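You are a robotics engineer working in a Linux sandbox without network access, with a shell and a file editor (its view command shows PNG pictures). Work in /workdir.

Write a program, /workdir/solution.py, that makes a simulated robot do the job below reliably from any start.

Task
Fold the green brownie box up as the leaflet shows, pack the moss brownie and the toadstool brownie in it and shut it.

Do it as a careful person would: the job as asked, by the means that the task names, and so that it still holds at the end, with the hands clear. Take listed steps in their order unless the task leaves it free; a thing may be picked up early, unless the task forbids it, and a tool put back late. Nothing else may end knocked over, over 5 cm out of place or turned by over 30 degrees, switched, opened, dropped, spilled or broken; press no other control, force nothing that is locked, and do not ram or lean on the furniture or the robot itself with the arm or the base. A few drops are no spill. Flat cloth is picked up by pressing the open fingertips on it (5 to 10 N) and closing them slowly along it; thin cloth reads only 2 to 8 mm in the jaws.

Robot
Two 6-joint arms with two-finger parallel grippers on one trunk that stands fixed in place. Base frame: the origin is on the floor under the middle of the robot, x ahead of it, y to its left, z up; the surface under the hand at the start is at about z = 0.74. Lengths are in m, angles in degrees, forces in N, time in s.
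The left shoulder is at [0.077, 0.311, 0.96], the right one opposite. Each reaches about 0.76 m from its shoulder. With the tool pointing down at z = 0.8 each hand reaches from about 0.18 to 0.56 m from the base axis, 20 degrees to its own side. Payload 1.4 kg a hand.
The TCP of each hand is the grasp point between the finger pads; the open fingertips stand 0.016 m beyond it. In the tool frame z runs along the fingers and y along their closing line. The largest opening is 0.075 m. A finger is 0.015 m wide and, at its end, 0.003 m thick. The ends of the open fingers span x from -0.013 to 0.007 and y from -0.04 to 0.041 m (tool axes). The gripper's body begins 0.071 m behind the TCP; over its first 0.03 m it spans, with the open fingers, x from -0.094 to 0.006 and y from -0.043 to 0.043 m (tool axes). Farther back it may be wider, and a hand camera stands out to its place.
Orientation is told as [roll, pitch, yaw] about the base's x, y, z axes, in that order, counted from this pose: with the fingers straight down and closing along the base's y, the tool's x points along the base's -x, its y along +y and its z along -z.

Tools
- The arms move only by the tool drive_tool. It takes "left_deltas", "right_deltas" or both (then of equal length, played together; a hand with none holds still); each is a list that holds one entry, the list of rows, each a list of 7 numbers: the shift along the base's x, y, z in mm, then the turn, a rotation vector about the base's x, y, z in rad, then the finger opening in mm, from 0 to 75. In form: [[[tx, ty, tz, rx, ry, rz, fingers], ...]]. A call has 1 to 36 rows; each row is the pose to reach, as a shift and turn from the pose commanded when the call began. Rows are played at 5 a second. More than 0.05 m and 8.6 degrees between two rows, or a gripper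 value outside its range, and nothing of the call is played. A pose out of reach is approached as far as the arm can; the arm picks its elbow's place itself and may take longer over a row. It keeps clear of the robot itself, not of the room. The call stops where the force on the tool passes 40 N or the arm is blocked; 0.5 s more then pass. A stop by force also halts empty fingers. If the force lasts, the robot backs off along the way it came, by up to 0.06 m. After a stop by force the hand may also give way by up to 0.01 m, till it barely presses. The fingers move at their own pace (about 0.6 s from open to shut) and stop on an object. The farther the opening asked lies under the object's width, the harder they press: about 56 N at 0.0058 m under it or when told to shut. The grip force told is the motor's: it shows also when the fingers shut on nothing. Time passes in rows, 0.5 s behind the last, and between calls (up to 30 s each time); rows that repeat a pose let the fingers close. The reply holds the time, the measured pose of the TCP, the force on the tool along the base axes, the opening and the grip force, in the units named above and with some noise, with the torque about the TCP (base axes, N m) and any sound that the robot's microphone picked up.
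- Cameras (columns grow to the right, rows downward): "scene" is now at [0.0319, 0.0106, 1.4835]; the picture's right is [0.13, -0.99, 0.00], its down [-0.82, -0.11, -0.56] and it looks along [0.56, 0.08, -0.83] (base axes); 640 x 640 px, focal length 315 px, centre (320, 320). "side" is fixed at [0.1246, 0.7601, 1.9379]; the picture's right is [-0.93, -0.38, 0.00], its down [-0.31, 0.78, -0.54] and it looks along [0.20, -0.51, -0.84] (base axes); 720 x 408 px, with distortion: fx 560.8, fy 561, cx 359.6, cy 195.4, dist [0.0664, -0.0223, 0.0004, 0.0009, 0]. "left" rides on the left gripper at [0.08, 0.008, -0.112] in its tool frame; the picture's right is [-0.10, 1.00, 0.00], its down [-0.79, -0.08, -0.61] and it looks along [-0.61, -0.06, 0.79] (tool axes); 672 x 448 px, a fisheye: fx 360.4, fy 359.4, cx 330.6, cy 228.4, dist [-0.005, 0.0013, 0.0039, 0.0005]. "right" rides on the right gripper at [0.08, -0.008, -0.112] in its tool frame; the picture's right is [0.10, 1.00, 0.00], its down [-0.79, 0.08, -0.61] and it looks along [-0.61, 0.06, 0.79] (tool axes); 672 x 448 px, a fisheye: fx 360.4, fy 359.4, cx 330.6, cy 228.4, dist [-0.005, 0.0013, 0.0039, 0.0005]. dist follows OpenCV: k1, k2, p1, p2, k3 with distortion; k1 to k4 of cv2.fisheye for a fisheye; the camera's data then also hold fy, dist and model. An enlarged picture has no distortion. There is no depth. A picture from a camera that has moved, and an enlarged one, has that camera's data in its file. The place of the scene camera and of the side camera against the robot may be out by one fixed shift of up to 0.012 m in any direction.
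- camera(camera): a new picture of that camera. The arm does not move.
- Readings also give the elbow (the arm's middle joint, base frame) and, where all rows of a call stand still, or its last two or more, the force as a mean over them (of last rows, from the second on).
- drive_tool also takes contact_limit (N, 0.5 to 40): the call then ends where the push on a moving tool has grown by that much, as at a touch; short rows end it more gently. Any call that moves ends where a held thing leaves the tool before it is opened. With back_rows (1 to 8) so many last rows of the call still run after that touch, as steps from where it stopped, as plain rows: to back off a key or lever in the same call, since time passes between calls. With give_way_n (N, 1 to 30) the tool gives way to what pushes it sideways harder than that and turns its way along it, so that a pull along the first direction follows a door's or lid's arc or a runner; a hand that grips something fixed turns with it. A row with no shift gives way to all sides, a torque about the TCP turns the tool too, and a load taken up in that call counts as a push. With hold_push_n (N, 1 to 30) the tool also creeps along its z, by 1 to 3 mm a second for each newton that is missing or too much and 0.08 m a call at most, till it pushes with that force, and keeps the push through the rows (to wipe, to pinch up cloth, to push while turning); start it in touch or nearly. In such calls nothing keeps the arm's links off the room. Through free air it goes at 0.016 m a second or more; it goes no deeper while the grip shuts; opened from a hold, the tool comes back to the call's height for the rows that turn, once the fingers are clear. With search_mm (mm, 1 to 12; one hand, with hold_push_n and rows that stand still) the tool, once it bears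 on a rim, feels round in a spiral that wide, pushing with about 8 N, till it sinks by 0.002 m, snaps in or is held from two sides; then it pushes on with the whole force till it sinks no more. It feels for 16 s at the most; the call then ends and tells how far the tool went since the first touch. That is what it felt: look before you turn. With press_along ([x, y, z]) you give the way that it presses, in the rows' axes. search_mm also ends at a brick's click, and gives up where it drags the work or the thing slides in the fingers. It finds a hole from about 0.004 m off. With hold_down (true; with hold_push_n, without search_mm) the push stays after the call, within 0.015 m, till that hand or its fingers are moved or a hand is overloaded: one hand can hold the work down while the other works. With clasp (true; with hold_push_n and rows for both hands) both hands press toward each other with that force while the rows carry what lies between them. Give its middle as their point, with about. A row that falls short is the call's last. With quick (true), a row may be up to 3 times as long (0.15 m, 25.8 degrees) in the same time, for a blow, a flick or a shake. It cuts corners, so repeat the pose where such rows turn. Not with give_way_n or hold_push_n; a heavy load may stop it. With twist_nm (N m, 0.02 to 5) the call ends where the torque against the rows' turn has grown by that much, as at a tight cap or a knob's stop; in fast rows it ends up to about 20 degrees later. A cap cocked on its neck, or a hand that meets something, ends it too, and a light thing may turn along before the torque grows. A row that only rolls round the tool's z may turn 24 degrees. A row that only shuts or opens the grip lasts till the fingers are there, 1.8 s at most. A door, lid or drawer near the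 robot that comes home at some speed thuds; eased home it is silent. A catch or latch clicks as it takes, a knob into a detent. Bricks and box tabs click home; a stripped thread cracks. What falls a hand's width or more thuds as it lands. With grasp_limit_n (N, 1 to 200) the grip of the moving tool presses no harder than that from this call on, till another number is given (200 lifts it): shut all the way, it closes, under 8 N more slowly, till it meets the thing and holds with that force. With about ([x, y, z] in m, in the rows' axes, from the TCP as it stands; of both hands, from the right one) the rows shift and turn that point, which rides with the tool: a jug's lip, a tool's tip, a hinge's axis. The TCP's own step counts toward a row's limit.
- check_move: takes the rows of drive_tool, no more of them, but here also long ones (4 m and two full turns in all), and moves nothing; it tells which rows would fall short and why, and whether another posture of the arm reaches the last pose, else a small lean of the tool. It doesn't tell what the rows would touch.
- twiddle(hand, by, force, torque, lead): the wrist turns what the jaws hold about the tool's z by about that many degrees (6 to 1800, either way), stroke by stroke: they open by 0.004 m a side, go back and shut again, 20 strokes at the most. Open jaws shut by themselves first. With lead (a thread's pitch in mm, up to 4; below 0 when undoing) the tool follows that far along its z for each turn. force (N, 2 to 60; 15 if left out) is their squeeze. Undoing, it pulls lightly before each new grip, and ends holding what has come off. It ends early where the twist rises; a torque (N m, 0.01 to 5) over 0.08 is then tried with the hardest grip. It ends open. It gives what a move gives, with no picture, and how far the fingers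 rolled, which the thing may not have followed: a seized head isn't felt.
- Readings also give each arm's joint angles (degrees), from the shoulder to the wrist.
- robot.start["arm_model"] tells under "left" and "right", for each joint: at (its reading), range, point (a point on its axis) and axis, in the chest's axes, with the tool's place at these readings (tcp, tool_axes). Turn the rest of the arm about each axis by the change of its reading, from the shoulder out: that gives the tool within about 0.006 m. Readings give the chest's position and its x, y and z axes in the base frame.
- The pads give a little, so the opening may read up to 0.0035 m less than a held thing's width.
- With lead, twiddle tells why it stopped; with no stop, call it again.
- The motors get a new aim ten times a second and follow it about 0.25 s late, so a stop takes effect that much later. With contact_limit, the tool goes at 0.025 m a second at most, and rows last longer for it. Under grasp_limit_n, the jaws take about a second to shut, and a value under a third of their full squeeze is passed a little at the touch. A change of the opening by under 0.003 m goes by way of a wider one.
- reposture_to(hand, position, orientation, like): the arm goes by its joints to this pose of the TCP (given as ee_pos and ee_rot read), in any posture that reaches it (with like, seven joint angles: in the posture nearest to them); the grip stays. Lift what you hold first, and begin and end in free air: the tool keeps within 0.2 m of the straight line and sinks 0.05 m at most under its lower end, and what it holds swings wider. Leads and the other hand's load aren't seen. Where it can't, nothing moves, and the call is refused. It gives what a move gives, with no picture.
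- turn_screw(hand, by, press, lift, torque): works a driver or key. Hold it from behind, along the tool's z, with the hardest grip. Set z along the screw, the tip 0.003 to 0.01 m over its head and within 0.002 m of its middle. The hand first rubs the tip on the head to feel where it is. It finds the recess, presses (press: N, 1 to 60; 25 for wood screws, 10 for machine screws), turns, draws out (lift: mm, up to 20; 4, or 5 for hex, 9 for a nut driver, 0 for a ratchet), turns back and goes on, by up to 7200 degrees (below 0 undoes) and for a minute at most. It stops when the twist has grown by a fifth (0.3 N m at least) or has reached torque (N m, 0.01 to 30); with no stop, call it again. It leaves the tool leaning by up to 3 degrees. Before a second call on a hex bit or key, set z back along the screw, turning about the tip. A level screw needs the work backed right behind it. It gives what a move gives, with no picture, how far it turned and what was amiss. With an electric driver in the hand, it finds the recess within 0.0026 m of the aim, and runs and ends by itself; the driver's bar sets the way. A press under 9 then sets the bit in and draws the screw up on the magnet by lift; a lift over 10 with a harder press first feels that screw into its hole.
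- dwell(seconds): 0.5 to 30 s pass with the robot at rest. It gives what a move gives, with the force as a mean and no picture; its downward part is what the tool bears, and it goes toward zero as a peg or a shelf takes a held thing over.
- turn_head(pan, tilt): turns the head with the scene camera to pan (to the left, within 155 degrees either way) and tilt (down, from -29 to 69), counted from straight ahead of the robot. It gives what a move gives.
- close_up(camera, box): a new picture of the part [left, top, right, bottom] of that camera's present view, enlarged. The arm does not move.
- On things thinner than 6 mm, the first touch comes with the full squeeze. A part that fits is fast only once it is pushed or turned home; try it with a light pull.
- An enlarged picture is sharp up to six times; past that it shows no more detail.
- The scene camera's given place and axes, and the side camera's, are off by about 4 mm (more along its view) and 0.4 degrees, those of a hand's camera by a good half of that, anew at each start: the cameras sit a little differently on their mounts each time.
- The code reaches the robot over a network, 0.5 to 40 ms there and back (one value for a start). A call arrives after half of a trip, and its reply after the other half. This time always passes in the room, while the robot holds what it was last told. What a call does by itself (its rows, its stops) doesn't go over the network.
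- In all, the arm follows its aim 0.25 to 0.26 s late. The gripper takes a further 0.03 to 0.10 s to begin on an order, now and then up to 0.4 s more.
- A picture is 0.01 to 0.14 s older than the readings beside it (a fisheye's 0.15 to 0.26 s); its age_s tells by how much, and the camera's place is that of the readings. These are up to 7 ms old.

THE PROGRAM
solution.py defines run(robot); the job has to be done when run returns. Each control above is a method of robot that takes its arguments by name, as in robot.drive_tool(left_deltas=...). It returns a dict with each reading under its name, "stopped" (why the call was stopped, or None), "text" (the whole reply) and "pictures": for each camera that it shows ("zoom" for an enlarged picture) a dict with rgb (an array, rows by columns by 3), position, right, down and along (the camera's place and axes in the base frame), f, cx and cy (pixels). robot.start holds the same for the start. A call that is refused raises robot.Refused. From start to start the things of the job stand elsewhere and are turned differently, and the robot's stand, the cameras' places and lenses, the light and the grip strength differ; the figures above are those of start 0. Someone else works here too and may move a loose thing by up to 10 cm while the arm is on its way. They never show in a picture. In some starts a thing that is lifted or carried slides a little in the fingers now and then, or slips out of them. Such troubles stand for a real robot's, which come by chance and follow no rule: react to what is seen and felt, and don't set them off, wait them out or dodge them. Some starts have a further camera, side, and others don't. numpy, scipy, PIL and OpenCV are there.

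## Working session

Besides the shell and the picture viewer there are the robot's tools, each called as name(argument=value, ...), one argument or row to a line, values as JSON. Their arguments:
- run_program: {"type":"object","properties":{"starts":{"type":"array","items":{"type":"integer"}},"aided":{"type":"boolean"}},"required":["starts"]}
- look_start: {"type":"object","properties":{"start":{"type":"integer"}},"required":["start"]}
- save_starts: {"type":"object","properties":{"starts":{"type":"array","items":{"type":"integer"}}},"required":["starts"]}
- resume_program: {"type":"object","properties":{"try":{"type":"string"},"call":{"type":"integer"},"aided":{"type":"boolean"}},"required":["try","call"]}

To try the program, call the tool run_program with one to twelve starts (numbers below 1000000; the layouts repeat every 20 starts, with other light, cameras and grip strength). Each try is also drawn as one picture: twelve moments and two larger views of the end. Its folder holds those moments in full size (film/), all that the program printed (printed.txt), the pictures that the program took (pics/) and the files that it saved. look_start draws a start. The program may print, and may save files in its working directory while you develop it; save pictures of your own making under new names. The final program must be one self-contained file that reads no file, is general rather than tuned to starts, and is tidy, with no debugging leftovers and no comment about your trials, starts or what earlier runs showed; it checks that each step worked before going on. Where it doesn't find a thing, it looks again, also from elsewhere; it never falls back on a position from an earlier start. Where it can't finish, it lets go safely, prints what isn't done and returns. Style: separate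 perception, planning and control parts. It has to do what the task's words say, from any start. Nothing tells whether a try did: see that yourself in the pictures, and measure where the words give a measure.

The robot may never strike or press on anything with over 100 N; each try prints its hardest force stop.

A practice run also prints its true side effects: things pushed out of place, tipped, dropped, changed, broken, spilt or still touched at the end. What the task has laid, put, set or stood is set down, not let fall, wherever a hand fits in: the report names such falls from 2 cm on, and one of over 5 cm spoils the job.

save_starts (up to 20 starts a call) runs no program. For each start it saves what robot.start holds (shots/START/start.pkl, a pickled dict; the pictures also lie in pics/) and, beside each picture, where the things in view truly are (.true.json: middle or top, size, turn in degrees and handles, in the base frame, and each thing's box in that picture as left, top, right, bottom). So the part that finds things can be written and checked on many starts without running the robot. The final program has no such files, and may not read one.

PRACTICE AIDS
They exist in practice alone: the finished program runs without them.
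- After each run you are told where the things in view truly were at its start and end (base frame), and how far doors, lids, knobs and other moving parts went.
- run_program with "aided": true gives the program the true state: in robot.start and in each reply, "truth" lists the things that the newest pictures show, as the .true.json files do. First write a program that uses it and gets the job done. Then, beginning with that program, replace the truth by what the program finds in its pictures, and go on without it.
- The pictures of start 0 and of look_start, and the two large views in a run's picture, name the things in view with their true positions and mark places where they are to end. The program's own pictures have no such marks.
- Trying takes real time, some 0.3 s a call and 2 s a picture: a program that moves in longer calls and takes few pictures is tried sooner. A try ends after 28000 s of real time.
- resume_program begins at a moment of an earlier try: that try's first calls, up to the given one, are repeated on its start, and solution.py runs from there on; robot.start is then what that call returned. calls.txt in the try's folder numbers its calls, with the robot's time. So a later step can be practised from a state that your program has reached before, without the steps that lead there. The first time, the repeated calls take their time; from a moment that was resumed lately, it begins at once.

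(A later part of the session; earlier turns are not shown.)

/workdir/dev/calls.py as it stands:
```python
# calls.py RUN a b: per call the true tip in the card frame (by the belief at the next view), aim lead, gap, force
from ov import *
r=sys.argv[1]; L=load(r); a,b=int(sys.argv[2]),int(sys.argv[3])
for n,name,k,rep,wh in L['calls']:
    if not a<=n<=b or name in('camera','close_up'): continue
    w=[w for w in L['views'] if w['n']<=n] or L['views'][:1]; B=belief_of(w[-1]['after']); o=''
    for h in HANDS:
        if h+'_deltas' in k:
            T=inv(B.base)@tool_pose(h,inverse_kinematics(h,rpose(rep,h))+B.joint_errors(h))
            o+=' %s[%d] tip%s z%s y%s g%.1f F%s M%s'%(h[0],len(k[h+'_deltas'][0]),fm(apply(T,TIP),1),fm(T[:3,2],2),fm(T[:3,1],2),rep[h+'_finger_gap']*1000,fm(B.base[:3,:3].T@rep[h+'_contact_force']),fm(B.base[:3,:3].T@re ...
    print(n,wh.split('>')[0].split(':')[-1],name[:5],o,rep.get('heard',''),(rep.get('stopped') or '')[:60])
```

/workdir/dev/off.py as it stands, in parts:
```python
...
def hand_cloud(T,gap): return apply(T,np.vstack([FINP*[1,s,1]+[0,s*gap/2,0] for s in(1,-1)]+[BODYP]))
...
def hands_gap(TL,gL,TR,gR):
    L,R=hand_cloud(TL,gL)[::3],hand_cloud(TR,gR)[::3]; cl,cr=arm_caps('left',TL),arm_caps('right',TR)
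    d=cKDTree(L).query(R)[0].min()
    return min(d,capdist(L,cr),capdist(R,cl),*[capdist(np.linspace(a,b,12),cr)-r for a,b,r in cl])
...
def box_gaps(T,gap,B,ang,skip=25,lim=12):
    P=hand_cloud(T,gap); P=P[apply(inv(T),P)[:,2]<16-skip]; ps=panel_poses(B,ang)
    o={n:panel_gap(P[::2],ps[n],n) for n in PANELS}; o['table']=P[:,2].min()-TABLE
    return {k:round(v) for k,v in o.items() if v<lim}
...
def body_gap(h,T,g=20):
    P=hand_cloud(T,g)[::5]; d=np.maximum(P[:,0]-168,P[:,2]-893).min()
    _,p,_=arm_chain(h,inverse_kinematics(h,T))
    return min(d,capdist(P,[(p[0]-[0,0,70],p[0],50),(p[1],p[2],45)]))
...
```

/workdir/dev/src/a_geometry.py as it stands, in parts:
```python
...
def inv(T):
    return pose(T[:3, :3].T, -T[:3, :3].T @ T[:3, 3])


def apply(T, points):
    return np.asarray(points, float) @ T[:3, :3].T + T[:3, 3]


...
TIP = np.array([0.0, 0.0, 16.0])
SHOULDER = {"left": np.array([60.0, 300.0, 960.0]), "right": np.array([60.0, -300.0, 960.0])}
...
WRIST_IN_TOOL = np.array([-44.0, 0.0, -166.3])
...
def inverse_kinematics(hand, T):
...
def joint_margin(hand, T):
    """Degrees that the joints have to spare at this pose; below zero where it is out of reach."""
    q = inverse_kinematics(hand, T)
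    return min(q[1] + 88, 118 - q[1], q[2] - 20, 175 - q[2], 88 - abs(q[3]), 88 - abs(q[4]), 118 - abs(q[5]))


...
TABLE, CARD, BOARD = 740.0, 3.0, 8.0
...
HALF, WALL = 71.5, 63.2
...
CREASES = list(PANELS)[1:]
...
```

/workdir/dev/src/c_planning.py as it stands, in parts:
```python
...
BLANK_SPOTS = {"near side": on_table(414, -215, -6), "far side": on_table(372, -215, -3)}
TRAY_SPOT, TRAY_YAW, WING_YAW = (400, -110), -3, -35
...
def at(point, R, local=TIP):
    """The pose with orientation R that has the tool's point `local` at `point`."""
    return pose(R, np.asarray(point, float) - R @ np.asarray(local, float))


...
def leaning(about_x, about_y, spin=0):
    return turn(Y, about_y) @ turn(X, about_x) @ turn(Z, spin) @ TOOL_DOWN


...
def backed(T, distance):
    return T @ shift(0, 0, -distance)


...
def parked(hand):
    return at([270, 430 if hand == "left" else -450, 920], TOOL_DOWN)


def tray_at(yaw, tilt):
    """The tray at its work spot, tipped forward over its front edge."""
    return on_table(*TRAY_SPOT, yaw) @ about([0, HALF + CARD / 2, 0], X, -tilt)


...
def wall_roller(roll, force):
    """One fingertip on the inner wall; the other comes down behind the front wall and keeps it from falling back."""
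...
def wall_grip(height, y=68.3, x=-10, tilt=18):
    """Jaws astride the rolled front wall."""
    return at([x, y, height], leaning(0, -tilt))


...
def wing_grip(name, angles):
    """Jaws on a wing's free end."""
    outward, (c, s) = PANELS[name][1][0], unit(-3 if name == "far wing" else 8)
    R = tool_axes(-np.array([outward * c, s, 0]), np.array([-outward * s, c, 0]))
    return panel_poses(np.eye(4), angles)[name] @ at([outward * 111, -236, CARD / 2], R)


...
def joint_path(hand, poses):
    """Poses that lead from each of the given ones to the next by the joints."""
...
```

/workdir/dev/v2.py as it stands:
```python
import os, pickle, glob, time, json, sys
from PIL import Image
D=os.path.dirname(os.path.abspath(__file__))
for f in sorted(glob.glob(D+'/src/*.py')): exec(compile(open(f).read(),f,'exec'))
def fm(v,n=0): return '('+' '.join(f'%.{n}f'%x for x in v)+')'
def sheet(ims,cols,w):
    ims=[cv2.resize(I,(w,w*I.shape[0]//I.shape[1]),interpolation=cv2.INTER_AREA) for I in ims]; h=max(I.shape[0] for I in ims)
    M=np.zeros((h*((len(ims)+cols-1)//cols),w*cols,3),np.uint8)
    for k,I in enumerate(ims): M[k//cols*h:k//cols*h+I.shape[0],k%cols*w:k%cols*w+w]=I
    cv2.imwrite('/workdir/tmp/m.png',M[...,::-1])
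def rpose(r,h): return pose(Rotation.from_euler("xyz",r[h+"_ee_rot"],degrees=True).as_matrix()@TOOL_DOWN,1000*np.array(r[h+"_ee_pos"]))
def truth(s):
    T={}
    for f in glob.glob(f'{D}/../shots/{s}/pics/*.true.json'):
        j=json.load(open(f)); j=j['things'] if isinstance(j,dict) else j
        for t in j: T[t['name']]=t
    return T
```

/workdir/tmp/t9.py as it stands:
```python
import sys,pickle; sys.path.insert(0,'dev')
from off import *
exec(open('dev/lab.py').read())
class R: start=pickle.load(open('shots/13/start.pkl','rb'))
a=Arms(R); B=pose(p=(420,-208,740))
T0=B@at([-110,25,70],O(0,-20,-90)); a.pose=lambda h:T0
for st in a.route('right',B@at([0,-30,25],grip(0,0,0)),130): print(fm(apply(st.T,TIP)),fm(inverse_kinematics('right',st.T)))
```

View /workdir/tmp/m.png

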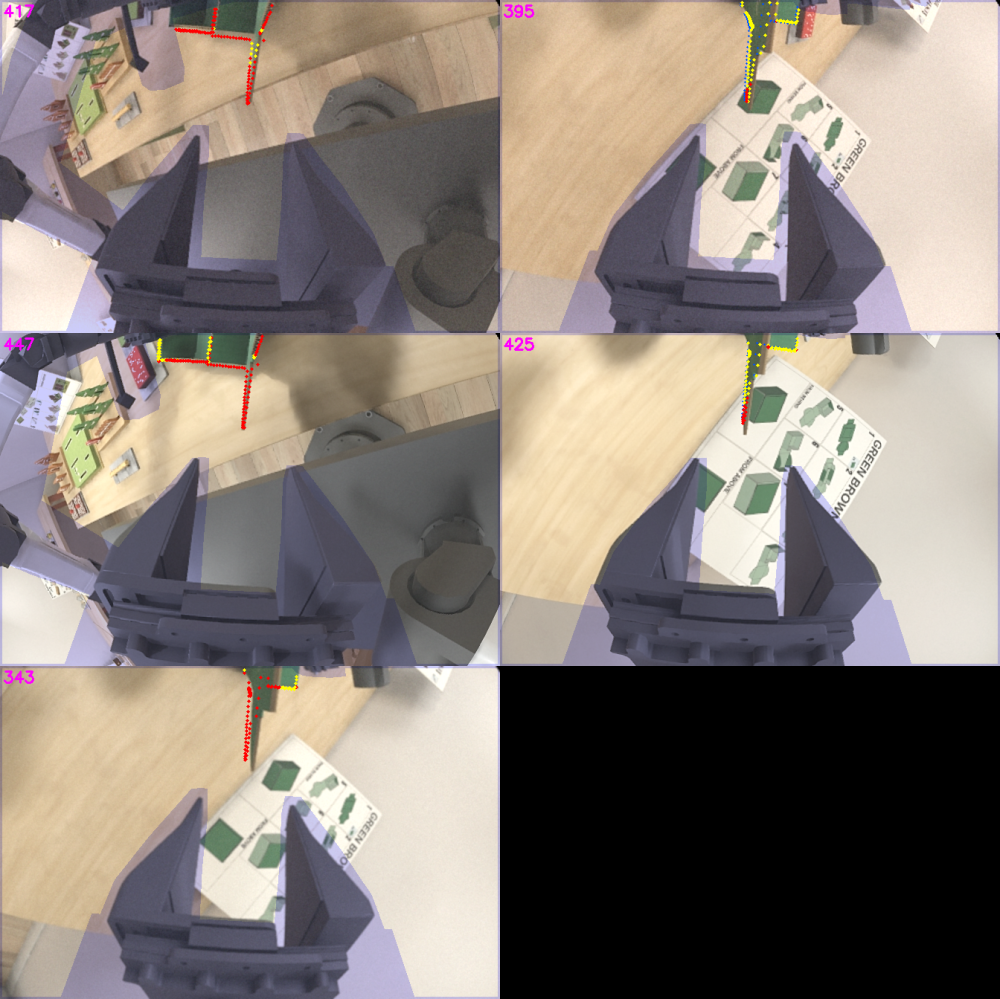

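```bash
cd /workdir/dev; cat > t10.py <<'E'
import off
from v2 import *
np.set_printoptions(precision=0,suppress=True)
print('parked',inverse_kinematics('right',parked('right')))
for name in ('far wing','near wing'):
  for tilt in (15,20,25):
    for B in (30,34,40):
        ang={'back wall':B}
        for bk in (85,70,0):
            T=backed(tray_at(WING_YAW,tilt)@wing_grip(name,ang),bk)
            if bk==85 or B==34: print(name,tilt,B,bk,inverse_kinematics('right',T),'m%.0f'%joint_margin('right',T),'body%.0f'%off.body_gap('right',T),apply(T,TIP))
T=backed(tray_at(WING_YAW,15)@wing_grip('near wing',{'back wall':34}),85)
for P in joint_path('right',[parked('right'),T]): print(inverse_kinematics('right',P),apply(P,TIP),'%.0f'%off.body_gap('right',P))
E
python3 t10.py; grep -n "def body_gap" -A8 off.py; python3 calls.py 051_start6 446 447;  python3 calls.py 051_start16 476 477; tail -3 ../runs/051_start16/calls.txt | cut -c1-300
```

```text
parked [-31.   6. 108.  66.   0.  31.]
far wing 15 30 85 [-39.  10. 108.  62.  45.   3.] m26 body71 [ 348. -370.  955.]
far wing 15 34 85 [-35.   8. 105.  63.  41.  -3.] m25 body75 [ 355. -359.  967.]
far wing 15 34 70 [-33.   8. 108.  59.  41.  -5.] m29 body78 [ 362. -352.  956.]
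far wing 15 34 0 [-25.  12. 116.  40.  40. -16.] m48 body90 [ 391. -316.  903.]
far wing 15 40 85 [-28.   7. 101.  65.  34. -10.] m23 body80 [ 367. -343.  983.]
far wing 20 30 85 [-33.   7. 102.  65.  40.  -5.] m23 body76 [ 360. -353.  982.]
far wing 20 34 85 [-29.   6.  99.  66.  35. -10.] m22 body79 [ 367. -342.  993.]
far wing 20 34 70 [-27.   7. 101.  63.  35. -12.] m25 body83 [ 373. -335.  980.]
far wing 20 34 0 [-20.  10. 111.  45.  34. -20.] m43 body103 [ 400. -304.  924.]
far wing 20 40 85 [-22.   7.  93.  69.  28. -16.] m19 body85 [ 380. -324. 1007.]
far wing 25 30 85 [-27.   6.  95.  69.  34. -12.] m19 body80 [ 372. -335. 1007.]
far wing 25 34 85 [-22.   7.  91.  71.  29. -16.] m17 body84 [ 381. -323. 1016.]
far wing 25 34 70 [-21.   7.  94.  67.  29. -18.] m21 body89 [ 386. -317. 1003.]
far wing 25 34 0 [-15.  11. 104.  51.  28. -24.] m37 body112 [ 409. -290.  943.]
far wing 25 40 85 [-15.  10.  83.  75.  22. -23.] m13 body88 [ 394. -304. 1028.]
near wing 15 30 85 [178. -50. 152. 114. -30. -47.] m-26 body-42 [ 161. -238.  955.]
near wing 15 34 85 [128. -64. 145.  94. -41.  16.] m-6 body-3 [ 168. -227.  967.]
near wing 15 34 70 [105. -71. 149.  80. -36.  44.] m8 body-2 [ 175. -221.  955.]
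near wing 15 34 0 [ 65. -72. 164.  48. -14.  83.] m11 body2 [ 209. -189.  903.]
near wing 15 40 85 [ 83. -63. 141.  74. -23.  65.] m14 body32 [ 180. -211.  983.]
near wing 20 30 85 [109. -66. 142.  84. -36.  40.] m4 body18 [ 172. -221.  981.]
near wing 20 34 85 [ 84. -62. 139.  75. -24.  64.] m13 body38 [ 180. -210.  992.]
near wing 20 34 70 [ 78. -63. 142.  70. -21.  71.] m18 body33 [ 187. -204.  980.]
near wing 20 34 0 [ 62. -58. 156.  47. -12.  84.] m19 body30 [ 218. -177.  924.]
near wing 20 40 85 [ 71. -51. 132.  72. -16.  76.] m16 body71 [ 192. -192. 1006.]
near wing 25 30 85 [ 79. -59. 135.  74. -21.  69.] m14 body56 [ 185. -203. 1006.]
near wing 25 34 85 [ 71. -51. 130.  73. -16.  75.] m15 body77 [ 193. -191. 1016.]
near wing 25 34 70 [ 69. -51. 134.  69. -15.  78.] m19 body72 [ 199. -186. 1003.]
near wing 25 34 0 [ 60. -46. 147.  49. -11.  86.] m28 body47 [ 228. -163.  943.]
near wing 25 40 85 [ 66. -40. 122.  74. -12.  80.] m14 body107 [ 206. -173. 1028.]
[-23.   3. 110.  67.  -2.  30.] [ 273. -421.  929.] 80
[-15.  -1. 112.  68.  -4.  29.] [ 273. -394.  936.] 73
[ -8.  -4. 114.  70.  -6.  28.] [ 269. -369.  944.] 66
[ -0.  -7. 115.  71.  -8.  28.] [ 262. -347.  950.] 60
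[  7. -11. 117.  72. -10.  27.] [ 254. -327.  956.] 54
[ 15. -14. 119.  74. -12.  26.] [ 243. -310.  961.] 48
[ 22. -17. 121.  75. -14.  26.] [ 232. -297.  966.] 43
[ 30. -21. 123.  76. -16.  25.] [ 221. -286.  970.] 39
[ 37. -24. 124.  78. -18.  24.] [ 210. -277.  973.] 35
[ 45. -27. 126.  79. -20.  24.] [ 200. -271.  975.] 31
[ 52. -31. 128.  80. -22.  23.] [ 191. -267.  977.] 28
[ 60. -34. 130.  82. -24.  22.] [ 183. -264.  979.] 25
[ 67. -37. 131.  83. -26.  22.] [ 177. -262.  979.] 22
[ 75. -40. 133.  84. -28.  21.] [ 172. -260.  980.] 20
[ 83. -44. 135.  86. -30.  20.] [ 170. -259.  979.] 17
[ 90. -47. 137.  87. -32.  19.] [ 168. -257.  978.] 15
[ 98. -50. 138.  88. -34.  19.] [ 167. -254.  977.] 12
[105. -54. 140.  90. -36.  18.] [ 167. -249.  975.] 7
[113. -57. 142.  91. -37.  17.] [ 168. -243.  972.] 4
[120. -60. 144.  92. -39.  17.] [ 168. -236.  970.] -0
[128. -64. 145.  94. -41.  16.] [ 168. -227.  967.] -3
71:def body_gap(h,T,g=20):
72-    P=hand_cloud(T,g)[::5]; d=np.maximum(P[:,0]-168,P[:,2]-893).min()
73-    _,p,_=arm_chain(h,inverse_kinematics(h,T))
74-    return min(d,capdist(P,[(p[0]-[0,0,70],p[0],50),(p[1],p[2],45)]))
75-TRAY={n:90 for n in CREASES if not any(w in n for w in('back wall','lid','flap','wing'))}
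76-def arm_box(h,T,B,ang):
77-    ps=panel_poses(B,ang); P=np.vstack([apply(ps[n],[(x,y,0) for x,y in PANELS[n][3]]) for n in PANELS]); return capdist(P,arm_caps(h,T))
78-def report(tag,h,Ts,B,ang,gap=36,other=None,skip=0,ignore=()):
79-    g={}
447 1511 drive  r[22] tip(-228.9 -167.5 237.0) z(0.50 0.08 -0.86) y(-0.81 -0.31 -0.50) g49.8 F(2 2 4) M(0.11 0.10 -0.05)  
477 1511 drive  r[36] tip(-303.8 -86.3 281.4) z(-0.02 0.57 -0.82) y(0.44 -0.73 -0.52) g49.8 F(-1 2 3) M(0.25 0.05 -0.15)  
475 740.4 s dwell
476 740.4 s camera
477 743.7 s drive_tool
```

```bash
cd /workdir/dev; cat > t10.py <<'E'
import off
from v2 import *
np.set_printoptions(precision=0,suppress=True)
name='near wing'
for yaw in (-35,-28,-20,-12):
  for tilt in (15,21,27,33):
    B=38; base=tray_at(yaw,tilt)
    Ts=[backed(base@wing_grip(name,{'back wall':B}),85)]+[base@wing_grip(name,{'back wall':B,name:a}) for a in (0,30,60,93,130,159)]+[backed(base@wing_grip(name,{'back wall':B,name:93}),85)]
    L=base@wall_grip(22)
    print(yaw,tilt,'m',np.array([joint_margin('right',T) for T in Ts]),'body',np.array([off.body_gap('right',T) for T in Ts]),'r %.0f'%min(np.linalg.norm((apply(T,WRIST_IN_TOOL)-SHOULDER['right'])[:2]) for T in Ts),'left %.0f %.0f'%(joint_margin('left',L),off.body_gap('left',L)),'hands %.0f'%min(off.hands_gap(L,9,T,30) for T in Ts),
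      'path %.0f'%min(min(off.body_gap('right',P),3*joint_margin('right',P)) for P in joint_path('right',[parked('right'),Ts[0]])))
E
python3 t10.py
```

```text
-35 15 m [11. 15. 26. 36. 41. 39. 39. 19.] body [21. 19. 36. 55. 43. 38. 31. 57.] r 37 left 53 144 hands 168 path 21
-35 21 m [16. 26. 38. 37. 34. 32. 33. 14.] body [68. 39. 54. 74. 67. 61. 54. 71.] r 75 left 54 153 hands 155 path 47
-35 27 m [14. 32. 33. 29. 25. 24. 26.  6.] body [111.  58.  72.  89.  83.  76.  76.  72.] r 119 left 54 161 hands 141 path 41
-35 33 m [ 8. 29. 25. 20. 16. 15. 18. -5.] body [144.  77.  86. 104.  87.  80.  92.  52.] r 167 left 53 167 hands 126 path 25
-28 15 m [-34.   5.  25.  36.  38.  35.  34.  16.] body [ 7.  3. 40. 62. 68. 51. 48. 88.] r 20 left 59 125 hands 172 path -102
-28 21 m [ 9. 12. 36. 35. 31. 28. 28. 11.] body [54. 39. 58. 77. 85. 66. 60. 92.] r 52 left 62 132 hands 164 path 28
-28 27 m [12. 16. 32. 28. 24. 21. 22.  4.] body [95. 61. 74. 92. 94. 77. 72. 87.] r 95 left 63 139 hands 152 path 37
-28 33 m [ 8. 18. 25. 20. 15. 13. 15. -6.] body [130.  77.  88. 105.  94.  79.  80.  64.] r 144 left 58 145 hands 137 path 24
-20 15 m [-40. -35.  13.  37.  33.  29.  27.  11.] body [ -5.  -9.  47.  70.  93.  76.  62. 115.] r 68 left 64 105 hands 177 path -119
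-20 21 m [-42. -17.  23.  32.  28.  24.  23.   7.] body [ 35.  19.  63.  84. 104.  79.  69. 123.] r 65 left 69 110 hands 169 path -125
-20 27 m [-14.  -6.  29.  26.  21.  18.  17.   2.] body [ 75.  54.  77.  96. 115.  80.  75. 111.] r 87 left 68 115 hands 162 path -41
-20 33 m [-0.  1. 24. 19. 14. 10. 11. -7.] body [109.  82.  92. 107. 110.  77.  73.  84.] r 126 left 61 120 hands 149 path -0
-12 15 m [-28. -59. -12.  24.  28.  23.  20.   6.] body [ 22.   9.  50.  79.  99.  99.  79. 120.] r 114 left 68 88 hands 181 path -83
-12 21 m [-52. -46.   2.  29.  24.  19.  17.   3.] body [ 44.  22.  69.  90. 117. 100.  76. 140.] r 104 left 74 91 hands 175 path -156
-12 27 m [-45. -30.  12.  24.  19.  14.  12.  -1.] body [ 70.  46.  82. 101. 124.  91.  74. 138.] r 104 left 72 94 hands 168 path -134
-12 33 m [-24. -18.  20.  18.  12.   7.   7.  -8.] body [ 97.  77.  94. 110. 131.  79.  70. 107.] r 124 left 66 97 hands 160 path -71
```

```bash
cd /workdir/dev; cat > t10.py <<'E'
import off
from v2 import *
from scipy.spatial import cKDTree
np.set_printoptions(precision=0,suppress=True)
B=tray_at(TRAY_YAW,0)
def gp(L,gl,R,gr):
    a,b=off.hand_cloud(L,gl)[::2],off.hand_cloud(R,gr)[::2]; d,i=cKDTree(a).query(b); k=d.argmin()
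    return '%.0f/%.0f L%s R%s'%(off.hands_gap(L,gl,R,gr),d[k],apply(inv(L),a[i[k]]),apply(inv(R),b[k]))
TR={n:90 for n in CREASES if not any(w in n for w in('back wall','lid','flap','wing'))}
for y,lean in ((-25,30),(-25,38),(-25,45),(-32,38)):
    def sg(depth): return at([-HALF,y,WALL+CARD/2-depth],leaning(lean,.4,90))
    print('--',y,lean,'m',joint_margin('right',B@sg(28)).round(),joint_margin('right',BLANK_SPOTS['far side']@sg(28)).round(),joint_margin('right',BLANK_SPOTS['far side']@sg(-15)).round(),'body %.0f %.0f'%(off.body_gap('right',B@sg(28)),off.body_gap('right',BLANK_SPOTS['far side']@sg(28))),off.box_gaps(B@sg(28),36,B,TR,skip=0,lim=15))
    for nm,L,g in (('r45',wall_roller(45,0).T,wall_roller(45,0).gap),('r120',wall_roller(120,0).T,35),('r150',wall_roller(150,0).T,25),('grip',wall_grip(30),24)):
        print(nm,gp(B@L,g,B@sg(28),3),'| up',gp(B@L,g,B@sg(-40),24)[:5],'| back',[round(off.hands_gap(B@L,g,backed(B@sg(28),d),24)) for d in (20,40,70)])
E
python3 t10.py; python3 calls.py 051_start1 391 400;  python3 calls.py 051_start3 276 284
```

```text
-- -25 30 m 42.0 33.0 34.0 body 114 86 {}
r45 58/57 L[  6. -42. -28.] R[-94. -22. -55.] | up 81/81 | back [66, 81, 106]
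r120 21/20 L[  6. -43. -91.] R[-94. -22. -55.] | up 43/46 | back [33, 47, 72]
r150 11/10 L[   6.  -43. -101.] R[-92. -21. -54.] | up 19/24 | back [25, 42, 53]
grip 7/6 L[   1.  -43. -101.] R[-94. -22. -55.] | up 10/15 | back [22, 38, 45]
-- -25 38 m 38.0 28.0 28.0 body 113 85 {'near back ear': 11}
r45 71/70 L[  6. -42. -28.] R[-94. -22. -55.] | up 86/86 | back [82, 97, 118]
r120 36/36 L[  6. -43. -91.] R[-94. -22. -55.] | up 57/57 | back [51, 66, 92]
r150 26/26 L[   6.  -43. -101.] R[-92. -21. -54.] | up 34/39 | back [41, 58, 77]
grip 23/22 L[   1.  -43. -101.] R[-92. -21. -54.] | up 25/30 | back [38, 55, 68]
-- -25 45 m 36.0 21.0 21.0 body 113 85 {'near back ear': 5}
r45 83/83 L[  6. -37. -11.] R[-84. -20. -49.] | up 86/86 | back [91, 105, 125]
r120 50/50 L[  6. -43. -91.] R[-94. -21. -55.] | up 61/60 | back [66, 83, 108]
r150 40/40 L[   6.  -43. -101.] R[-92. -21. -54.] | up 48/51 | back [56, 73, 97]
grip 36/36 L[   1.  -43. -101.] R[-92. -21. -54.] | up 39/44 | back [52, 69, 88]
-- -32 38 m 38.0 25.0 25.0 body 113 85 {'near back ear': 5}
r45 77/76 L[  6. -41. -24.] R[-94. -22. -55.] | up 91/91 | back [88, 103, 125]
r120 43/43 L[  6. -43. -91.] R[-94. -22. -55.] | up 63/63 | back [57, 73, 98]
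r150 32/32 L[   6.  -43. -101.] R[-94. -22. -55.] | up 41/46 | back [47, 65, 84]
grip 29/29 L[   1.  -43. -101.] R[-94. -22. -55.] | up 32/37 | back [44, 62, 75]
391 1359 drive  l[3] tip(9.5 52.4 33.7) z(0.41 -0.19 -0.89) y(0.08 0.98 -0.17) g39.6 F(-5 5 4) M(-0.11 0.03 -0.07)  
392 1359 drive  l[3] tip(9.7 56.4 31.0) z(0.42 -0.10 -0.90) y(0.04 0.99 -0.10) g27.4 F(-3 8 4) M(-0.05 -0.02 -0.11)  
394 1365 dwell   
397 1366 drive  l[5] tip(6.3 62.6 37.0) z(0.36 -0.03 -0.93) y(-0.01 1.00 -0.03) g23.8 F(-4 7 1) M(-0.03 -0.12 -0.10)  
398 1367 drive  r[4] tip(-71.6 -20.8 36.7) z(-0.01 0.50 -0.86) y(-1.00 -0.01 0.00) g2.2 F(-1 1 5) M(-0.17 -0.06 0.09)  
399 1368 drive  r[2] tip(-71.7 -20.8 36.6) z(-0.01 0.50 -0.86) y(-1.00 -0.01 0.00) g24.1 F(1 -1 2) M(0.03 0.07 0.04)  
400 1369 drive  r[4] tip(-73.3 -22.2 36.9) z(-0.01 0.50 -0.87) y(-1.00 -0.01 0.01) g24.1 F(1 0 -5) M(0.06 -0.11 0.05)  
276 1365 dwell   
279 1366 drive  l[5] tip(7.9 61.2 37.8) z(0.37 -0.05 -0.93) y(-0.01 1.00 -0.05) g24.0 F(-5 8 -0) M(-0.12 -0.06 -0.06)  
280 1367 drive  r[4] tip(-72.7 -24.2 39.5) z(0.01 0.50 -0.86) y(-1.00 -0.01 -0.01) g2.2 F(-0 -1 3) M(-0.23 -0.04 0.03)  stopped in row 1 (left hand): the held thing left the tool; 
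281 1367 drive  l[4] tip(6.3 62.0 38.1) z(0.37 -0.03 -0.93) y(-0.01 1.00 -0.03) g24.0 F(-5 8 0) M(-0.12 -0.02 -0.09) r[4] tip(-73.0 -24.2 39.5) z(0.01 0.50 -0.87) y(-1.00 -0.01 -0.01) g2.2 F(-1 -1 3) M(-0.20 -0.05 0.15)  
282 1368 drive  r[2] tip(-72.8 -24.5 39.5) z(0.01 0.50 -0.86) y(-1.00 -0.01 -0.01) g24.0 F(-1 -0 1) M(0.01 0.04 0.01)  
283 1369 drive  r[4] tip(-73.8 -25.3 102.5) z(-0.01 0.50 -0.87) y(-1.00 0.00 0.01) g24.0 F(-0 -1 -3) M(-0.03 -0.17 0.07)  
284 1410 drive  r[18] tip(-71.6 -24.8 157.4) z(0.00 0.50 -0.86) y(-1.00 0.00 -0.00) g24.0 F(-1 0 -4) M(-0.01 -0.20 0.04)  
```

```bash
cd /workdir; for s in 13 1 6 3 8 16; do echo "--- $s"; sed '/== fold the far side/,$d' runs/051_start$s/log.txt | grep -E '=>|!!|jaws.*,20\)|look.*drag_blank:1260|#.* S ' | cut -c1-150 | awk '/look/{d=1;next} / S /{if(d)print "   drag",$7,$8,$9; d=0;next} {print}' | tr '\n' ';' | sed 's/  */ /g; s/[0-9]* [0-9]*s jaws right//g'; echo; done; cat dev/t9.py; cd dev; python3 t9.py 051_start8 051_start16 051_start1 051_start3 051_start6 051_start13
```

```text
--- 13
8 5s => ; drag (422 -211)-6 mv7; 74.8->66.4 (51,20);38 49s => ; 74.4->67.6 (51,20);57 75s => ns=4; 74.8->67.2 (51,20);76 102s => ns=10; drag (380 -215)-3 mv8; 74.4->69.6 (51,20);107 147s => ns=11; 74.4->69.2 (51,20);126 174s => ns=11 fs=2; 74.4->70.4 (51,20);145 201s => ns=11 fs=4; 74.4->70.0 (51,20);165 228s => ns=11 fs=12;
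--- 1
8 5s => ; drag (386 -198)-4 mv29; drag (401 -210)-8 mv9; drag (405 -214)-8 mv3; 74.9->63.0 (51,20);65 83s => ns=9; drag (392 -216)-6 mv13; drag (388 -216)-5 mv11; drag (383 -216)-4 mv8; drag (383 -216)-4 mv8; 74.5->70.9 (51,20);133 170s => ns=9; 74.9->68.4 (51,20);151 195s => ns=9; 74.5->68.4 (51,20);169 221s => ns=9 fs=2; drag (383 -216)-3 mv6; 74.5->69.8 (51,20);198 263s => ns=9 fs=4; drag (383 -216)-3 mv6; 74.5->71.3 (51,20);229 307s => ns=9 fs=4; 74.5->70.9 (51,20);248 333s => ns=9 fs=12;
--- 6
8 5s => ; drag (407 -209)-10 mv7; 74.7->72.2 (51,20);42 53s => ns=6; drag (407 -215)-8 mv2;67 86s !! <run_path>.Stumble: stopped in row 1 (right hand): the force on the tool passed its limit at 40 N (the readings are from after the stop); th;77 101s => ns=5; 74.4->66.7 (51,20);98 131s => ns=12; drag (386 -217)-4 mv10; drag (381 -216)-3 mv6; 74.6->68.8 (51,20);144 193s => ns=12; drag (383 -216)-3 mv6; 74.6->69.8 (51,20);178 239s => ns=12 fs=6; drag (383 -216)-3 mv6; drag (383 -216)-3 mv5; 74.7->69.4 (51,20);219 296s => ns=12 fs=13;
--- 3
8 5s => ; drag (416 -194)-5 mv23; drag (411 -208)-5 mv7; 74.9->67.7 (51,20);50 63s => ns=6; drag (408 -212)-6 mv3; 74.6->67.2 (51,20);80 106s => ns=11; drag (381 -216)-4 mv8; 74.4->70.1 (51,20);111 151s => ns=11 fs=5; 74.6->71.0 (51,20);131 178s => ns=11 fs=12;
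--- 8
8 6s => ; drag (402 -211)-7 mv11; drag (408 -213)-7 mv4; 74.7->67.5 (51,20);51 65s => ns=7; drag (385 -215)-4 mv9; drag (384 -215)-4 mv7; drag (384 -215)-4 mv6; drag (383 -215)-4 mv6; drag (383 -215)-4 mv6;107 133s !! <run_path>.Stumble: the blank doesn't follow ['loosen_side:1265', 'drag_blank:1261'];117 146s => ns=6; drag (408 -213)-5 mv6; 74.7->67.3 (51,20);147 188s => ns=11; drag (382 -215)-4 mv8; 74.4->69.4 (51,20);177 232s => ns=11 fs=4; drag (384 -215)-3 mv6; drag (383 -215)-3 mv6; drag (383 -215)-3 mv6; 74.7->68.5 (51,20);229 301s => ns=11 fs=11;
--- 16
8 6s => ; drag (389 -190)-4 mv27; drag (401 -208)-5 mv9; drag (404 -211)-5 mv5; 74.8->67.2 (51,20);60 77s => ns=4; drag (410 -215)-5 mv4;86 111s !! <run_path>.Stumble: stopped in row 1 (right hand): the force on the tool passed its limit at 40 N (the readings are from after the stop); t;96 127s => ns=4; 74.6->69.4 (51,20);116 155s => ns=10; drag (384 -216)-3 mv9; drag (384 -216)-3 mv6; drag (384 -216)-3 mv6; drag (383 -216)-3 mv6; drag (383 -216)-3 mv6;175 229s !! <run_path>.Stumble: the blank doesn't follow ['loosen_side:1265', 'drag_blank:1261'];185 242s => ns=10; drag (383 -216)-3 mv5; 74.8->70.3 (51,20);216 284s => ns=10 fs=6; drag (383 -216)-3 mv5; 74.3->69.3 (51,20);246 328s => ns=11 fs=12;
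from ov import *
for r in sys.argv[1:]:
    L=load(r); prev=None; print(r)
    for w in L['views']:
        if 'drag_blank' in w['where'] and w['camera']=='scene' and prev is not None:
            b0,b1,b2=prev['after'][2],w['before'][2],w['after'][2]
            c=[c for c in L['calls'] if prev['n']<c[0]<w['n'] and 'right_deltas' in c[2]]
            rep=c[-2][3]; T=inv(b1)@rpose(rep,'right')
            print(w['n'],'yaw %.1f hand %.1f card %.1f'%tuple(bearing(b[:3,0]) for b in(b0,b1,b2)),'hand moved',fm((b1-b0)[:2,3]),'tip',fm(apply(T,TIP)),'tilt %.0f'%np.degrees(np.arccos(-T[2,2])),'y',fm(T[:3,1],2),' '.join('F%sM%s'%(fm(x[3]['right_contact_force']),fm(rpose(x[3],'right')[:3,:3].T@x[3]['right_moment'],1)) for x in c[-3:-1]))
        prev=w
051_start8
20 yaw -22.3 hand -6.0 card -7.3 hand moved (15 -41) tip (-48 -71 1) tilt 2 y (-0.11 0.99 0.01) F(-8 4 9)M(-0.0 0.1 0.2) F(-6 -1 11)M(-0.3 0.1 -0.1)
32 yaw -7.3 hand -6.0 card -6.6 hand moved (11 -4) tip (-45 -70 1) tilt 1 y (0.00 1.00 0.01) F(-8 3 11)M(-0.1 0.0 0.1) F(-9 0 12)M(-0.4 0.0 -0.1)
62 yaw -6.9 hand -3.0 card -3.7 hand moved (-27 -1) tip (-44 -69 1) tilt 5 y (-0.03 1.00 0.02) F(7 2 16)M(0.4 0.1 0.1) F(8 2 14)M(0.3 0.1 -0.1)
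73 yaw -3.7 hand -3.0 card -3.6 hand moved (-7 2) tip (-41 -70 0) tilt 4 y (0.01 1.00 0.02) F(-0 1 16)M(-0.1 0.2 0.1) F(8 1 15)M(0.4 0.1 0.0)
84 yaw -3.6 hand -3.0 card -3.6 hand moved (-6 1) tip (-43 -69 0) tilt 3 y (0.02 1.00 0.02) F(-0 -1 16)M(-0.4 0.0 -0.0) F(8 0 16)M(0.2 0.1 0.1)
95 yaw -3.6 hand -3.0 card -3.5 hand moved (-6 1) tip (-41 -68 0) tilt 4 y (0.02 1.00 0.02) F(-2 -1 15)M(-0.4 0.0 -0.0) F(8 -0 14)M(0.2 0.1 0.1)
106 yaw -3.5 hand -3.0 card -3.5 hand moved (-6 1) tip (-40 -69 0) tilt 3 y (0.02 1.00 0.02) F(-2 -0 17)M(-0.2 0.1 0.0) F(7 1 16)M(0.4 0.1 0.1)
128 yaw -3.5 hand -6.0 card -4.8 hand moved (31 3) tip (-42 -68 1) tilt 5 y (0.02 1.00 0.01) F(-10 -1 13)M(-0.4 -0.0 -0.3) F(-10 -1 13)M(-0.2 0.2 -0.2)
158 yaw -5.0 hand -3.0 card -3.5 hand moved (-31 -2) tip (-39 -69 1) tilt 6 y (0.00 1.00 0.02) F(9 1 14)M(0.4 0.1 0.0) F(10 1 14)M(0.1 0.1 -0.1)
188 yaw -3.5 hand -3.0 card -3.4 hand moved (-6 1) tip (-40 -69 1) tilt 3 y (0.01 1.00 0.02) F(0 1 16)M(0.1 0.1 0.1) F(7 2 15)M(0.5 0.1 -0.0)
199 yaw -3.4 hand -3.0 card -3.4 hand moved (-6 0) tip (-45 -69 0) tilt 3 y (0.01 1.00 0.02) F(1 -2 16)M(-0.2 0.2 -0.1) F(8 1 15)M(0.3 0.1 0.0)
210 yaw -3.4 hand -3.0 card -3.3 hand moved (-6 0) tip (-41 -68 0) tilt 3 y (0.01 1.00 0.02) F(-0 -0 17)M(-0.1 0.2 0.1) F(8 0 16)M(0.4 0.1 0.0)
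350 yaw -0.6 hand -3.0 card -3.2 hand moved (-24 14) tip (71 -199 -1) tilt 6 y (0.03 1.00 0.00) F(10 -3 15)M(-0.3 0.1 -0.0) F(9 -2 15)M(-0.3 0.1 0.1)
051_start16
18 yaw 8.8 hand -6.0 card -3.7 hand moved (55 -118) tip (63 -69 0) tilt 4 y (0.09 1.00 0.03) F(-0 -0 17)M(-0.1 0.1 0.1) F(-6 6 13)M(-0.2 0.1 -0.2)
29 yaw -3.8 hand -6.0 card -5.1 hand moved (20 -26) tip (-43 -67 1) tilt 2 y (-0.01 1.00 0.03) F(0 -2 18)M(-0.4 0.2 0.1) F(-8 5 12)M(-0.3 -0.0 0.0)
41 yaw -5.1 hand -6.0 card -5.4 hand moved (7 -6) tip (-43 -66 2) tilt 2 y (-0.01 1.00 0.03) F(-9 3 11)M(-0.2 0.0 -0.1) F(-11 2 12)M(-0.3 -0.0 -0.1)
71 yaw -5.3 hand -6.0 card -5.2 hand moved (14 -6) tip (-41 -66 2) tilt 2 y (-0.01 1.00 0.03) F(-10 3 11)M(-0.1 -0.1 -0.1) F(-11 4 12)M(-0.2 0.1 0.0)
130 yaw -5.1 hand -3.0 card -3.0 hand moved (-41 2) tip (-39 -66 3) tilt 10 y (-0.03 1.00 0.04) F(8 2 14)M(0.4 0.1 -0.1) F(10 -1 13)M(0.2 -0.0 -0.2)
141 yaw -3.0 hand -3.0 card -2.9 hand moved (-5 3) tip (-41 -67 1) tilt 4 y (-0.01 1.00 0.04) F(0 2 17)M(0.1 0.2 0.1) F(9 -1 16)M(0.3 0.2 -0.1)
152 yaw -2.9 hand -3.0 card -2.9 hand moved (-6 2) tip (-42 -66 1) tilt 4 y (-0.01 1.00 0.04) F(-2 2 17)M(-0.0 0.1 -0.0) F(9 -1 17)M(0.3 0.1 -0.1)
163 yaw -2.9 hand -3.0 card -2.9 hand moved (-6 2) tip (-44 -66 1) tilt 3 y (-0.00 1.00 0.04) F(-1 1 16)M(-0.1 0.1 0.0) F(8 -3 17)M(0.3 0.1 -0.1)
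174 yaw -2.9 hand -3.0 card -2.9 hand moved (-5 2) tip (-40 -67 1) tilt 4 y (-0.00 1.00 0.04) F(-1 1 16)M(-0.2 0.1 0.0) F(8 -2 17)M(0.3 0.1 -0.1)
195 yaw -2.8 hand -3.0 card -2.9 hand moved (-5 -0) tip (-40 -65 1) tilt 4 y (-0.01 1.00 0.04) F(2 -3 17)M(-0.3 0.2 0.0) F(8 -3 17)M(0.1 0.1 -0.2)
226 yaw -2.7 hand -3.0 card -2.7 hand moved (-5 2) tip (-40 -64 1) tilt 5 y (-0.01 1.00 0.04) F(1 3 17)M(0.5 0.2 -0.1) F(8 -1 17)M(0.4 0.1 -0.2)
051_start1
19 yaw 3.1 hand -6.0 card -4.3 hand moved (140 -86) tip (56 -65 1) tilt 8 y (0.06 1.00 0.02) F(-12 4 13)M(-0.3 -0.1 -0.2) F(-13 2 14)M(-0.4 0.1 -0.3)
32 yaw -4.6 hand -6.0 card -7.7 hand moved (23 -22) tip (-52 -67 1) tilt 6 y (0.02 1.00 0.02) F(-11 3 13)M(-0.5 -0.1 -0.2) F(-10 3 12)M(-0.5 0.2 -0.2)
44 yaw -7.7 hand -6.0 card -7.6 hand moved (7 -6) tip (-52 -68 1) tilt 3 y (-0.01 1.00 0.03) F(-9 5 10)M(0.0 -0.1 0.1) F(-12 3 13)M(-0.1 -0.1 0.0)
76 yaw -7.5 hand -3.0 card -5.9 hand moved (-22 1) tip (-49 -66 0) tilt 5 y (-0.03 1.00 0.03) F(8 3 18)M(0.5 0.0 0.1) F(8 5 17)M(0.6 -0.1 -0.1)
90 yaw -6.0 hand -3.0 card -5.1 hand moved (-15 1) tip (-48 -66 0) tilt 4 y (-0.01 1.00 0.03) F(8 3 16)M(0.6 -0.0 0.0) F(10 4 15)M(0.6 0.0 -0.1)
101 yaw -5.1 hand -3.0 card -4.4 hand moved (-13 -0) tip (-48 -66 0) tilt 2 y (0.00 1.00 0.03) F(-0 2 15)M(0.5 0.1 0.0) F(8 3 14)M(0.5 0.1 0.0)
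112 yaw -4.4 hand -3.0 card -4.3 hand moved (-8 2) tip (-49 -68 0) tilt 2 y (0.01 1.00 0.03) F(3 1 16)M(0.4 0.1 0.0) F(7 1 16)M(0.6 0.1 0.0)
179 yaw -3.6 hand -3.0 card -3.4 hand moved (-6 1) tip (-49 -66 0) tilt 2 y (0.02 1.00 0.03) F(-2 1 18)M(0.1 0.0 -0.1) F(8 -0 15)M(0.3 0.1 -0.0)
208 yaw -3.2 hand -3.0 card -3.1 hand moved (-6 2) tip (-51 -67 0) tilt 2 y (0.01 1.00 0.04) F(4 2 18)M(0.6 0.1 0.0) F(8 -2 17)M(0.4 0.0 -0.1)
051_start3
20 yaw -29.2 hand -6.0 card -5.4 hand moved (-72 -99) tip (-52 -71 0) tilt 3 y (-0.13 0.99 -0.02) F(4 -1 19)M(-0.5 0.0 0.1) F(5 8 14)M(-0.2 0.1 0.4)
31 yaw -5.7 hand -6.0 card -5.1 hand moved (2 -22) tip (-47 -70 -0) tilt 1 y (-0.01 1.00 -0.02) F(1 -1 17)M(-0.1 0.2 0.0) F(-5 7 15)M(-0.3 -0.0 0.1)
60 yaw -5.3 hand -6.0 card -5.8 hand moved (5 -5) tip (-41 -69 0) tilt 1 y (0.00 1.00 -0.02) F(-0 0 17)M(0.2 0.1 -0.1) F(-9 4 12)M(-0.0 -0.1 0.0)
91 yaw -5.9 hand -3.0 card -3.6 hand moved (-33 -3) tip (-39 -69 1) tilt 5 y (-0.02 1.00 -0.02) F(8 4 13)M(0.4 0.1 0.0) F(10 1 12)M(-0.0 0.1 -0.1)
051_start6
20 yaw -24.1 hand -6.0 card -9.6 hand moved (-33 -36) tip (-43 -74 -0) tilt 3 y (-0.11 0.99 -0.04) F(-8 4 12)M(-0.0 0.0 0.3) F(-10 3 14)M(-0.2 -0.0 0.2)
52 yaw -9.6 hand -6.0 card -7.6 hand moved (8 -6) tip (-39 -73 1) tilt 2 y (-0.01 1.00 -0.03) F(2 2 16)M(-0.0 0.2 -0.0) F(-8 4 11)M(-0.1 0.1 0.2)
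109 yaw -7.1 hand -3.0 card -4.1 hand moved (-33 -0) tip (-40 -73 1) tilt 7 y (-0.03 1.00 -0.03) F(9 3 15)M(0.3 0.2 0.1) F(9 3 14)M(0.1 0.1 0.1)
121 yaw -4.1 hand -3.0 card -3.1 hand moved (-11 1) tip (-42 -74 0) tilt 4 y (0.00 1.00 -0.02) F(8 0 15)M(0.2 0.2 0.2) F(9 3 14)M(0.3 0.1 0.0)
154 yaw -3.1 hand -3.0 card -3.1 hand moved (-6 3) tip (-38 -72 0) tilt 5 y (-0.00 1.00 -0.02) F(2 1 16)M(0.4 0.2 -0.0) F(9 0 15)M(0.2 0.1 -0.0)
188 yaw -3.0 hand -3.0 card -2.9 hand moved (-5 2) tip (-38 -73 0) tilt 5 y (-0.00 1.00 -0.02) F(2 0 17)M(-0.0 0.1 -0.2) F(8 -2 16)M(0.2 0.2 -0.2)
199 yaw -2.9 hand -3.0 card -2.9 hand moved (-5 2) tip (-41 -73 -0) tilt 4 y (-0.00 1.00 -0.02) F(-1 -1 16)M(-0.1 0.1 -0.1) F(8 -1 15)M(0.2 0.1 -0.2)
051_start13
18 yaw -2.2 hand -6.0 card -6.2 hand moved (-30 -70) tip (-57 -68 1) tilt 1 y (0.03 1.00 0.01) F(-1 -0 18)M(-0.1 -0.1 -0.1) F(6 7 14)M(0.2 0.0 0.1)
87 yaw -6.3 hand -3.0 card -2.9 hand moved (-39 -4) tip (-51 -66 2) tilt 4 y (-0.04 1.00 0.01) F(9 4 15)M(0.6 0.0 0.0) F(9 1 12)M(0.1 -0.2 -0.0)
```

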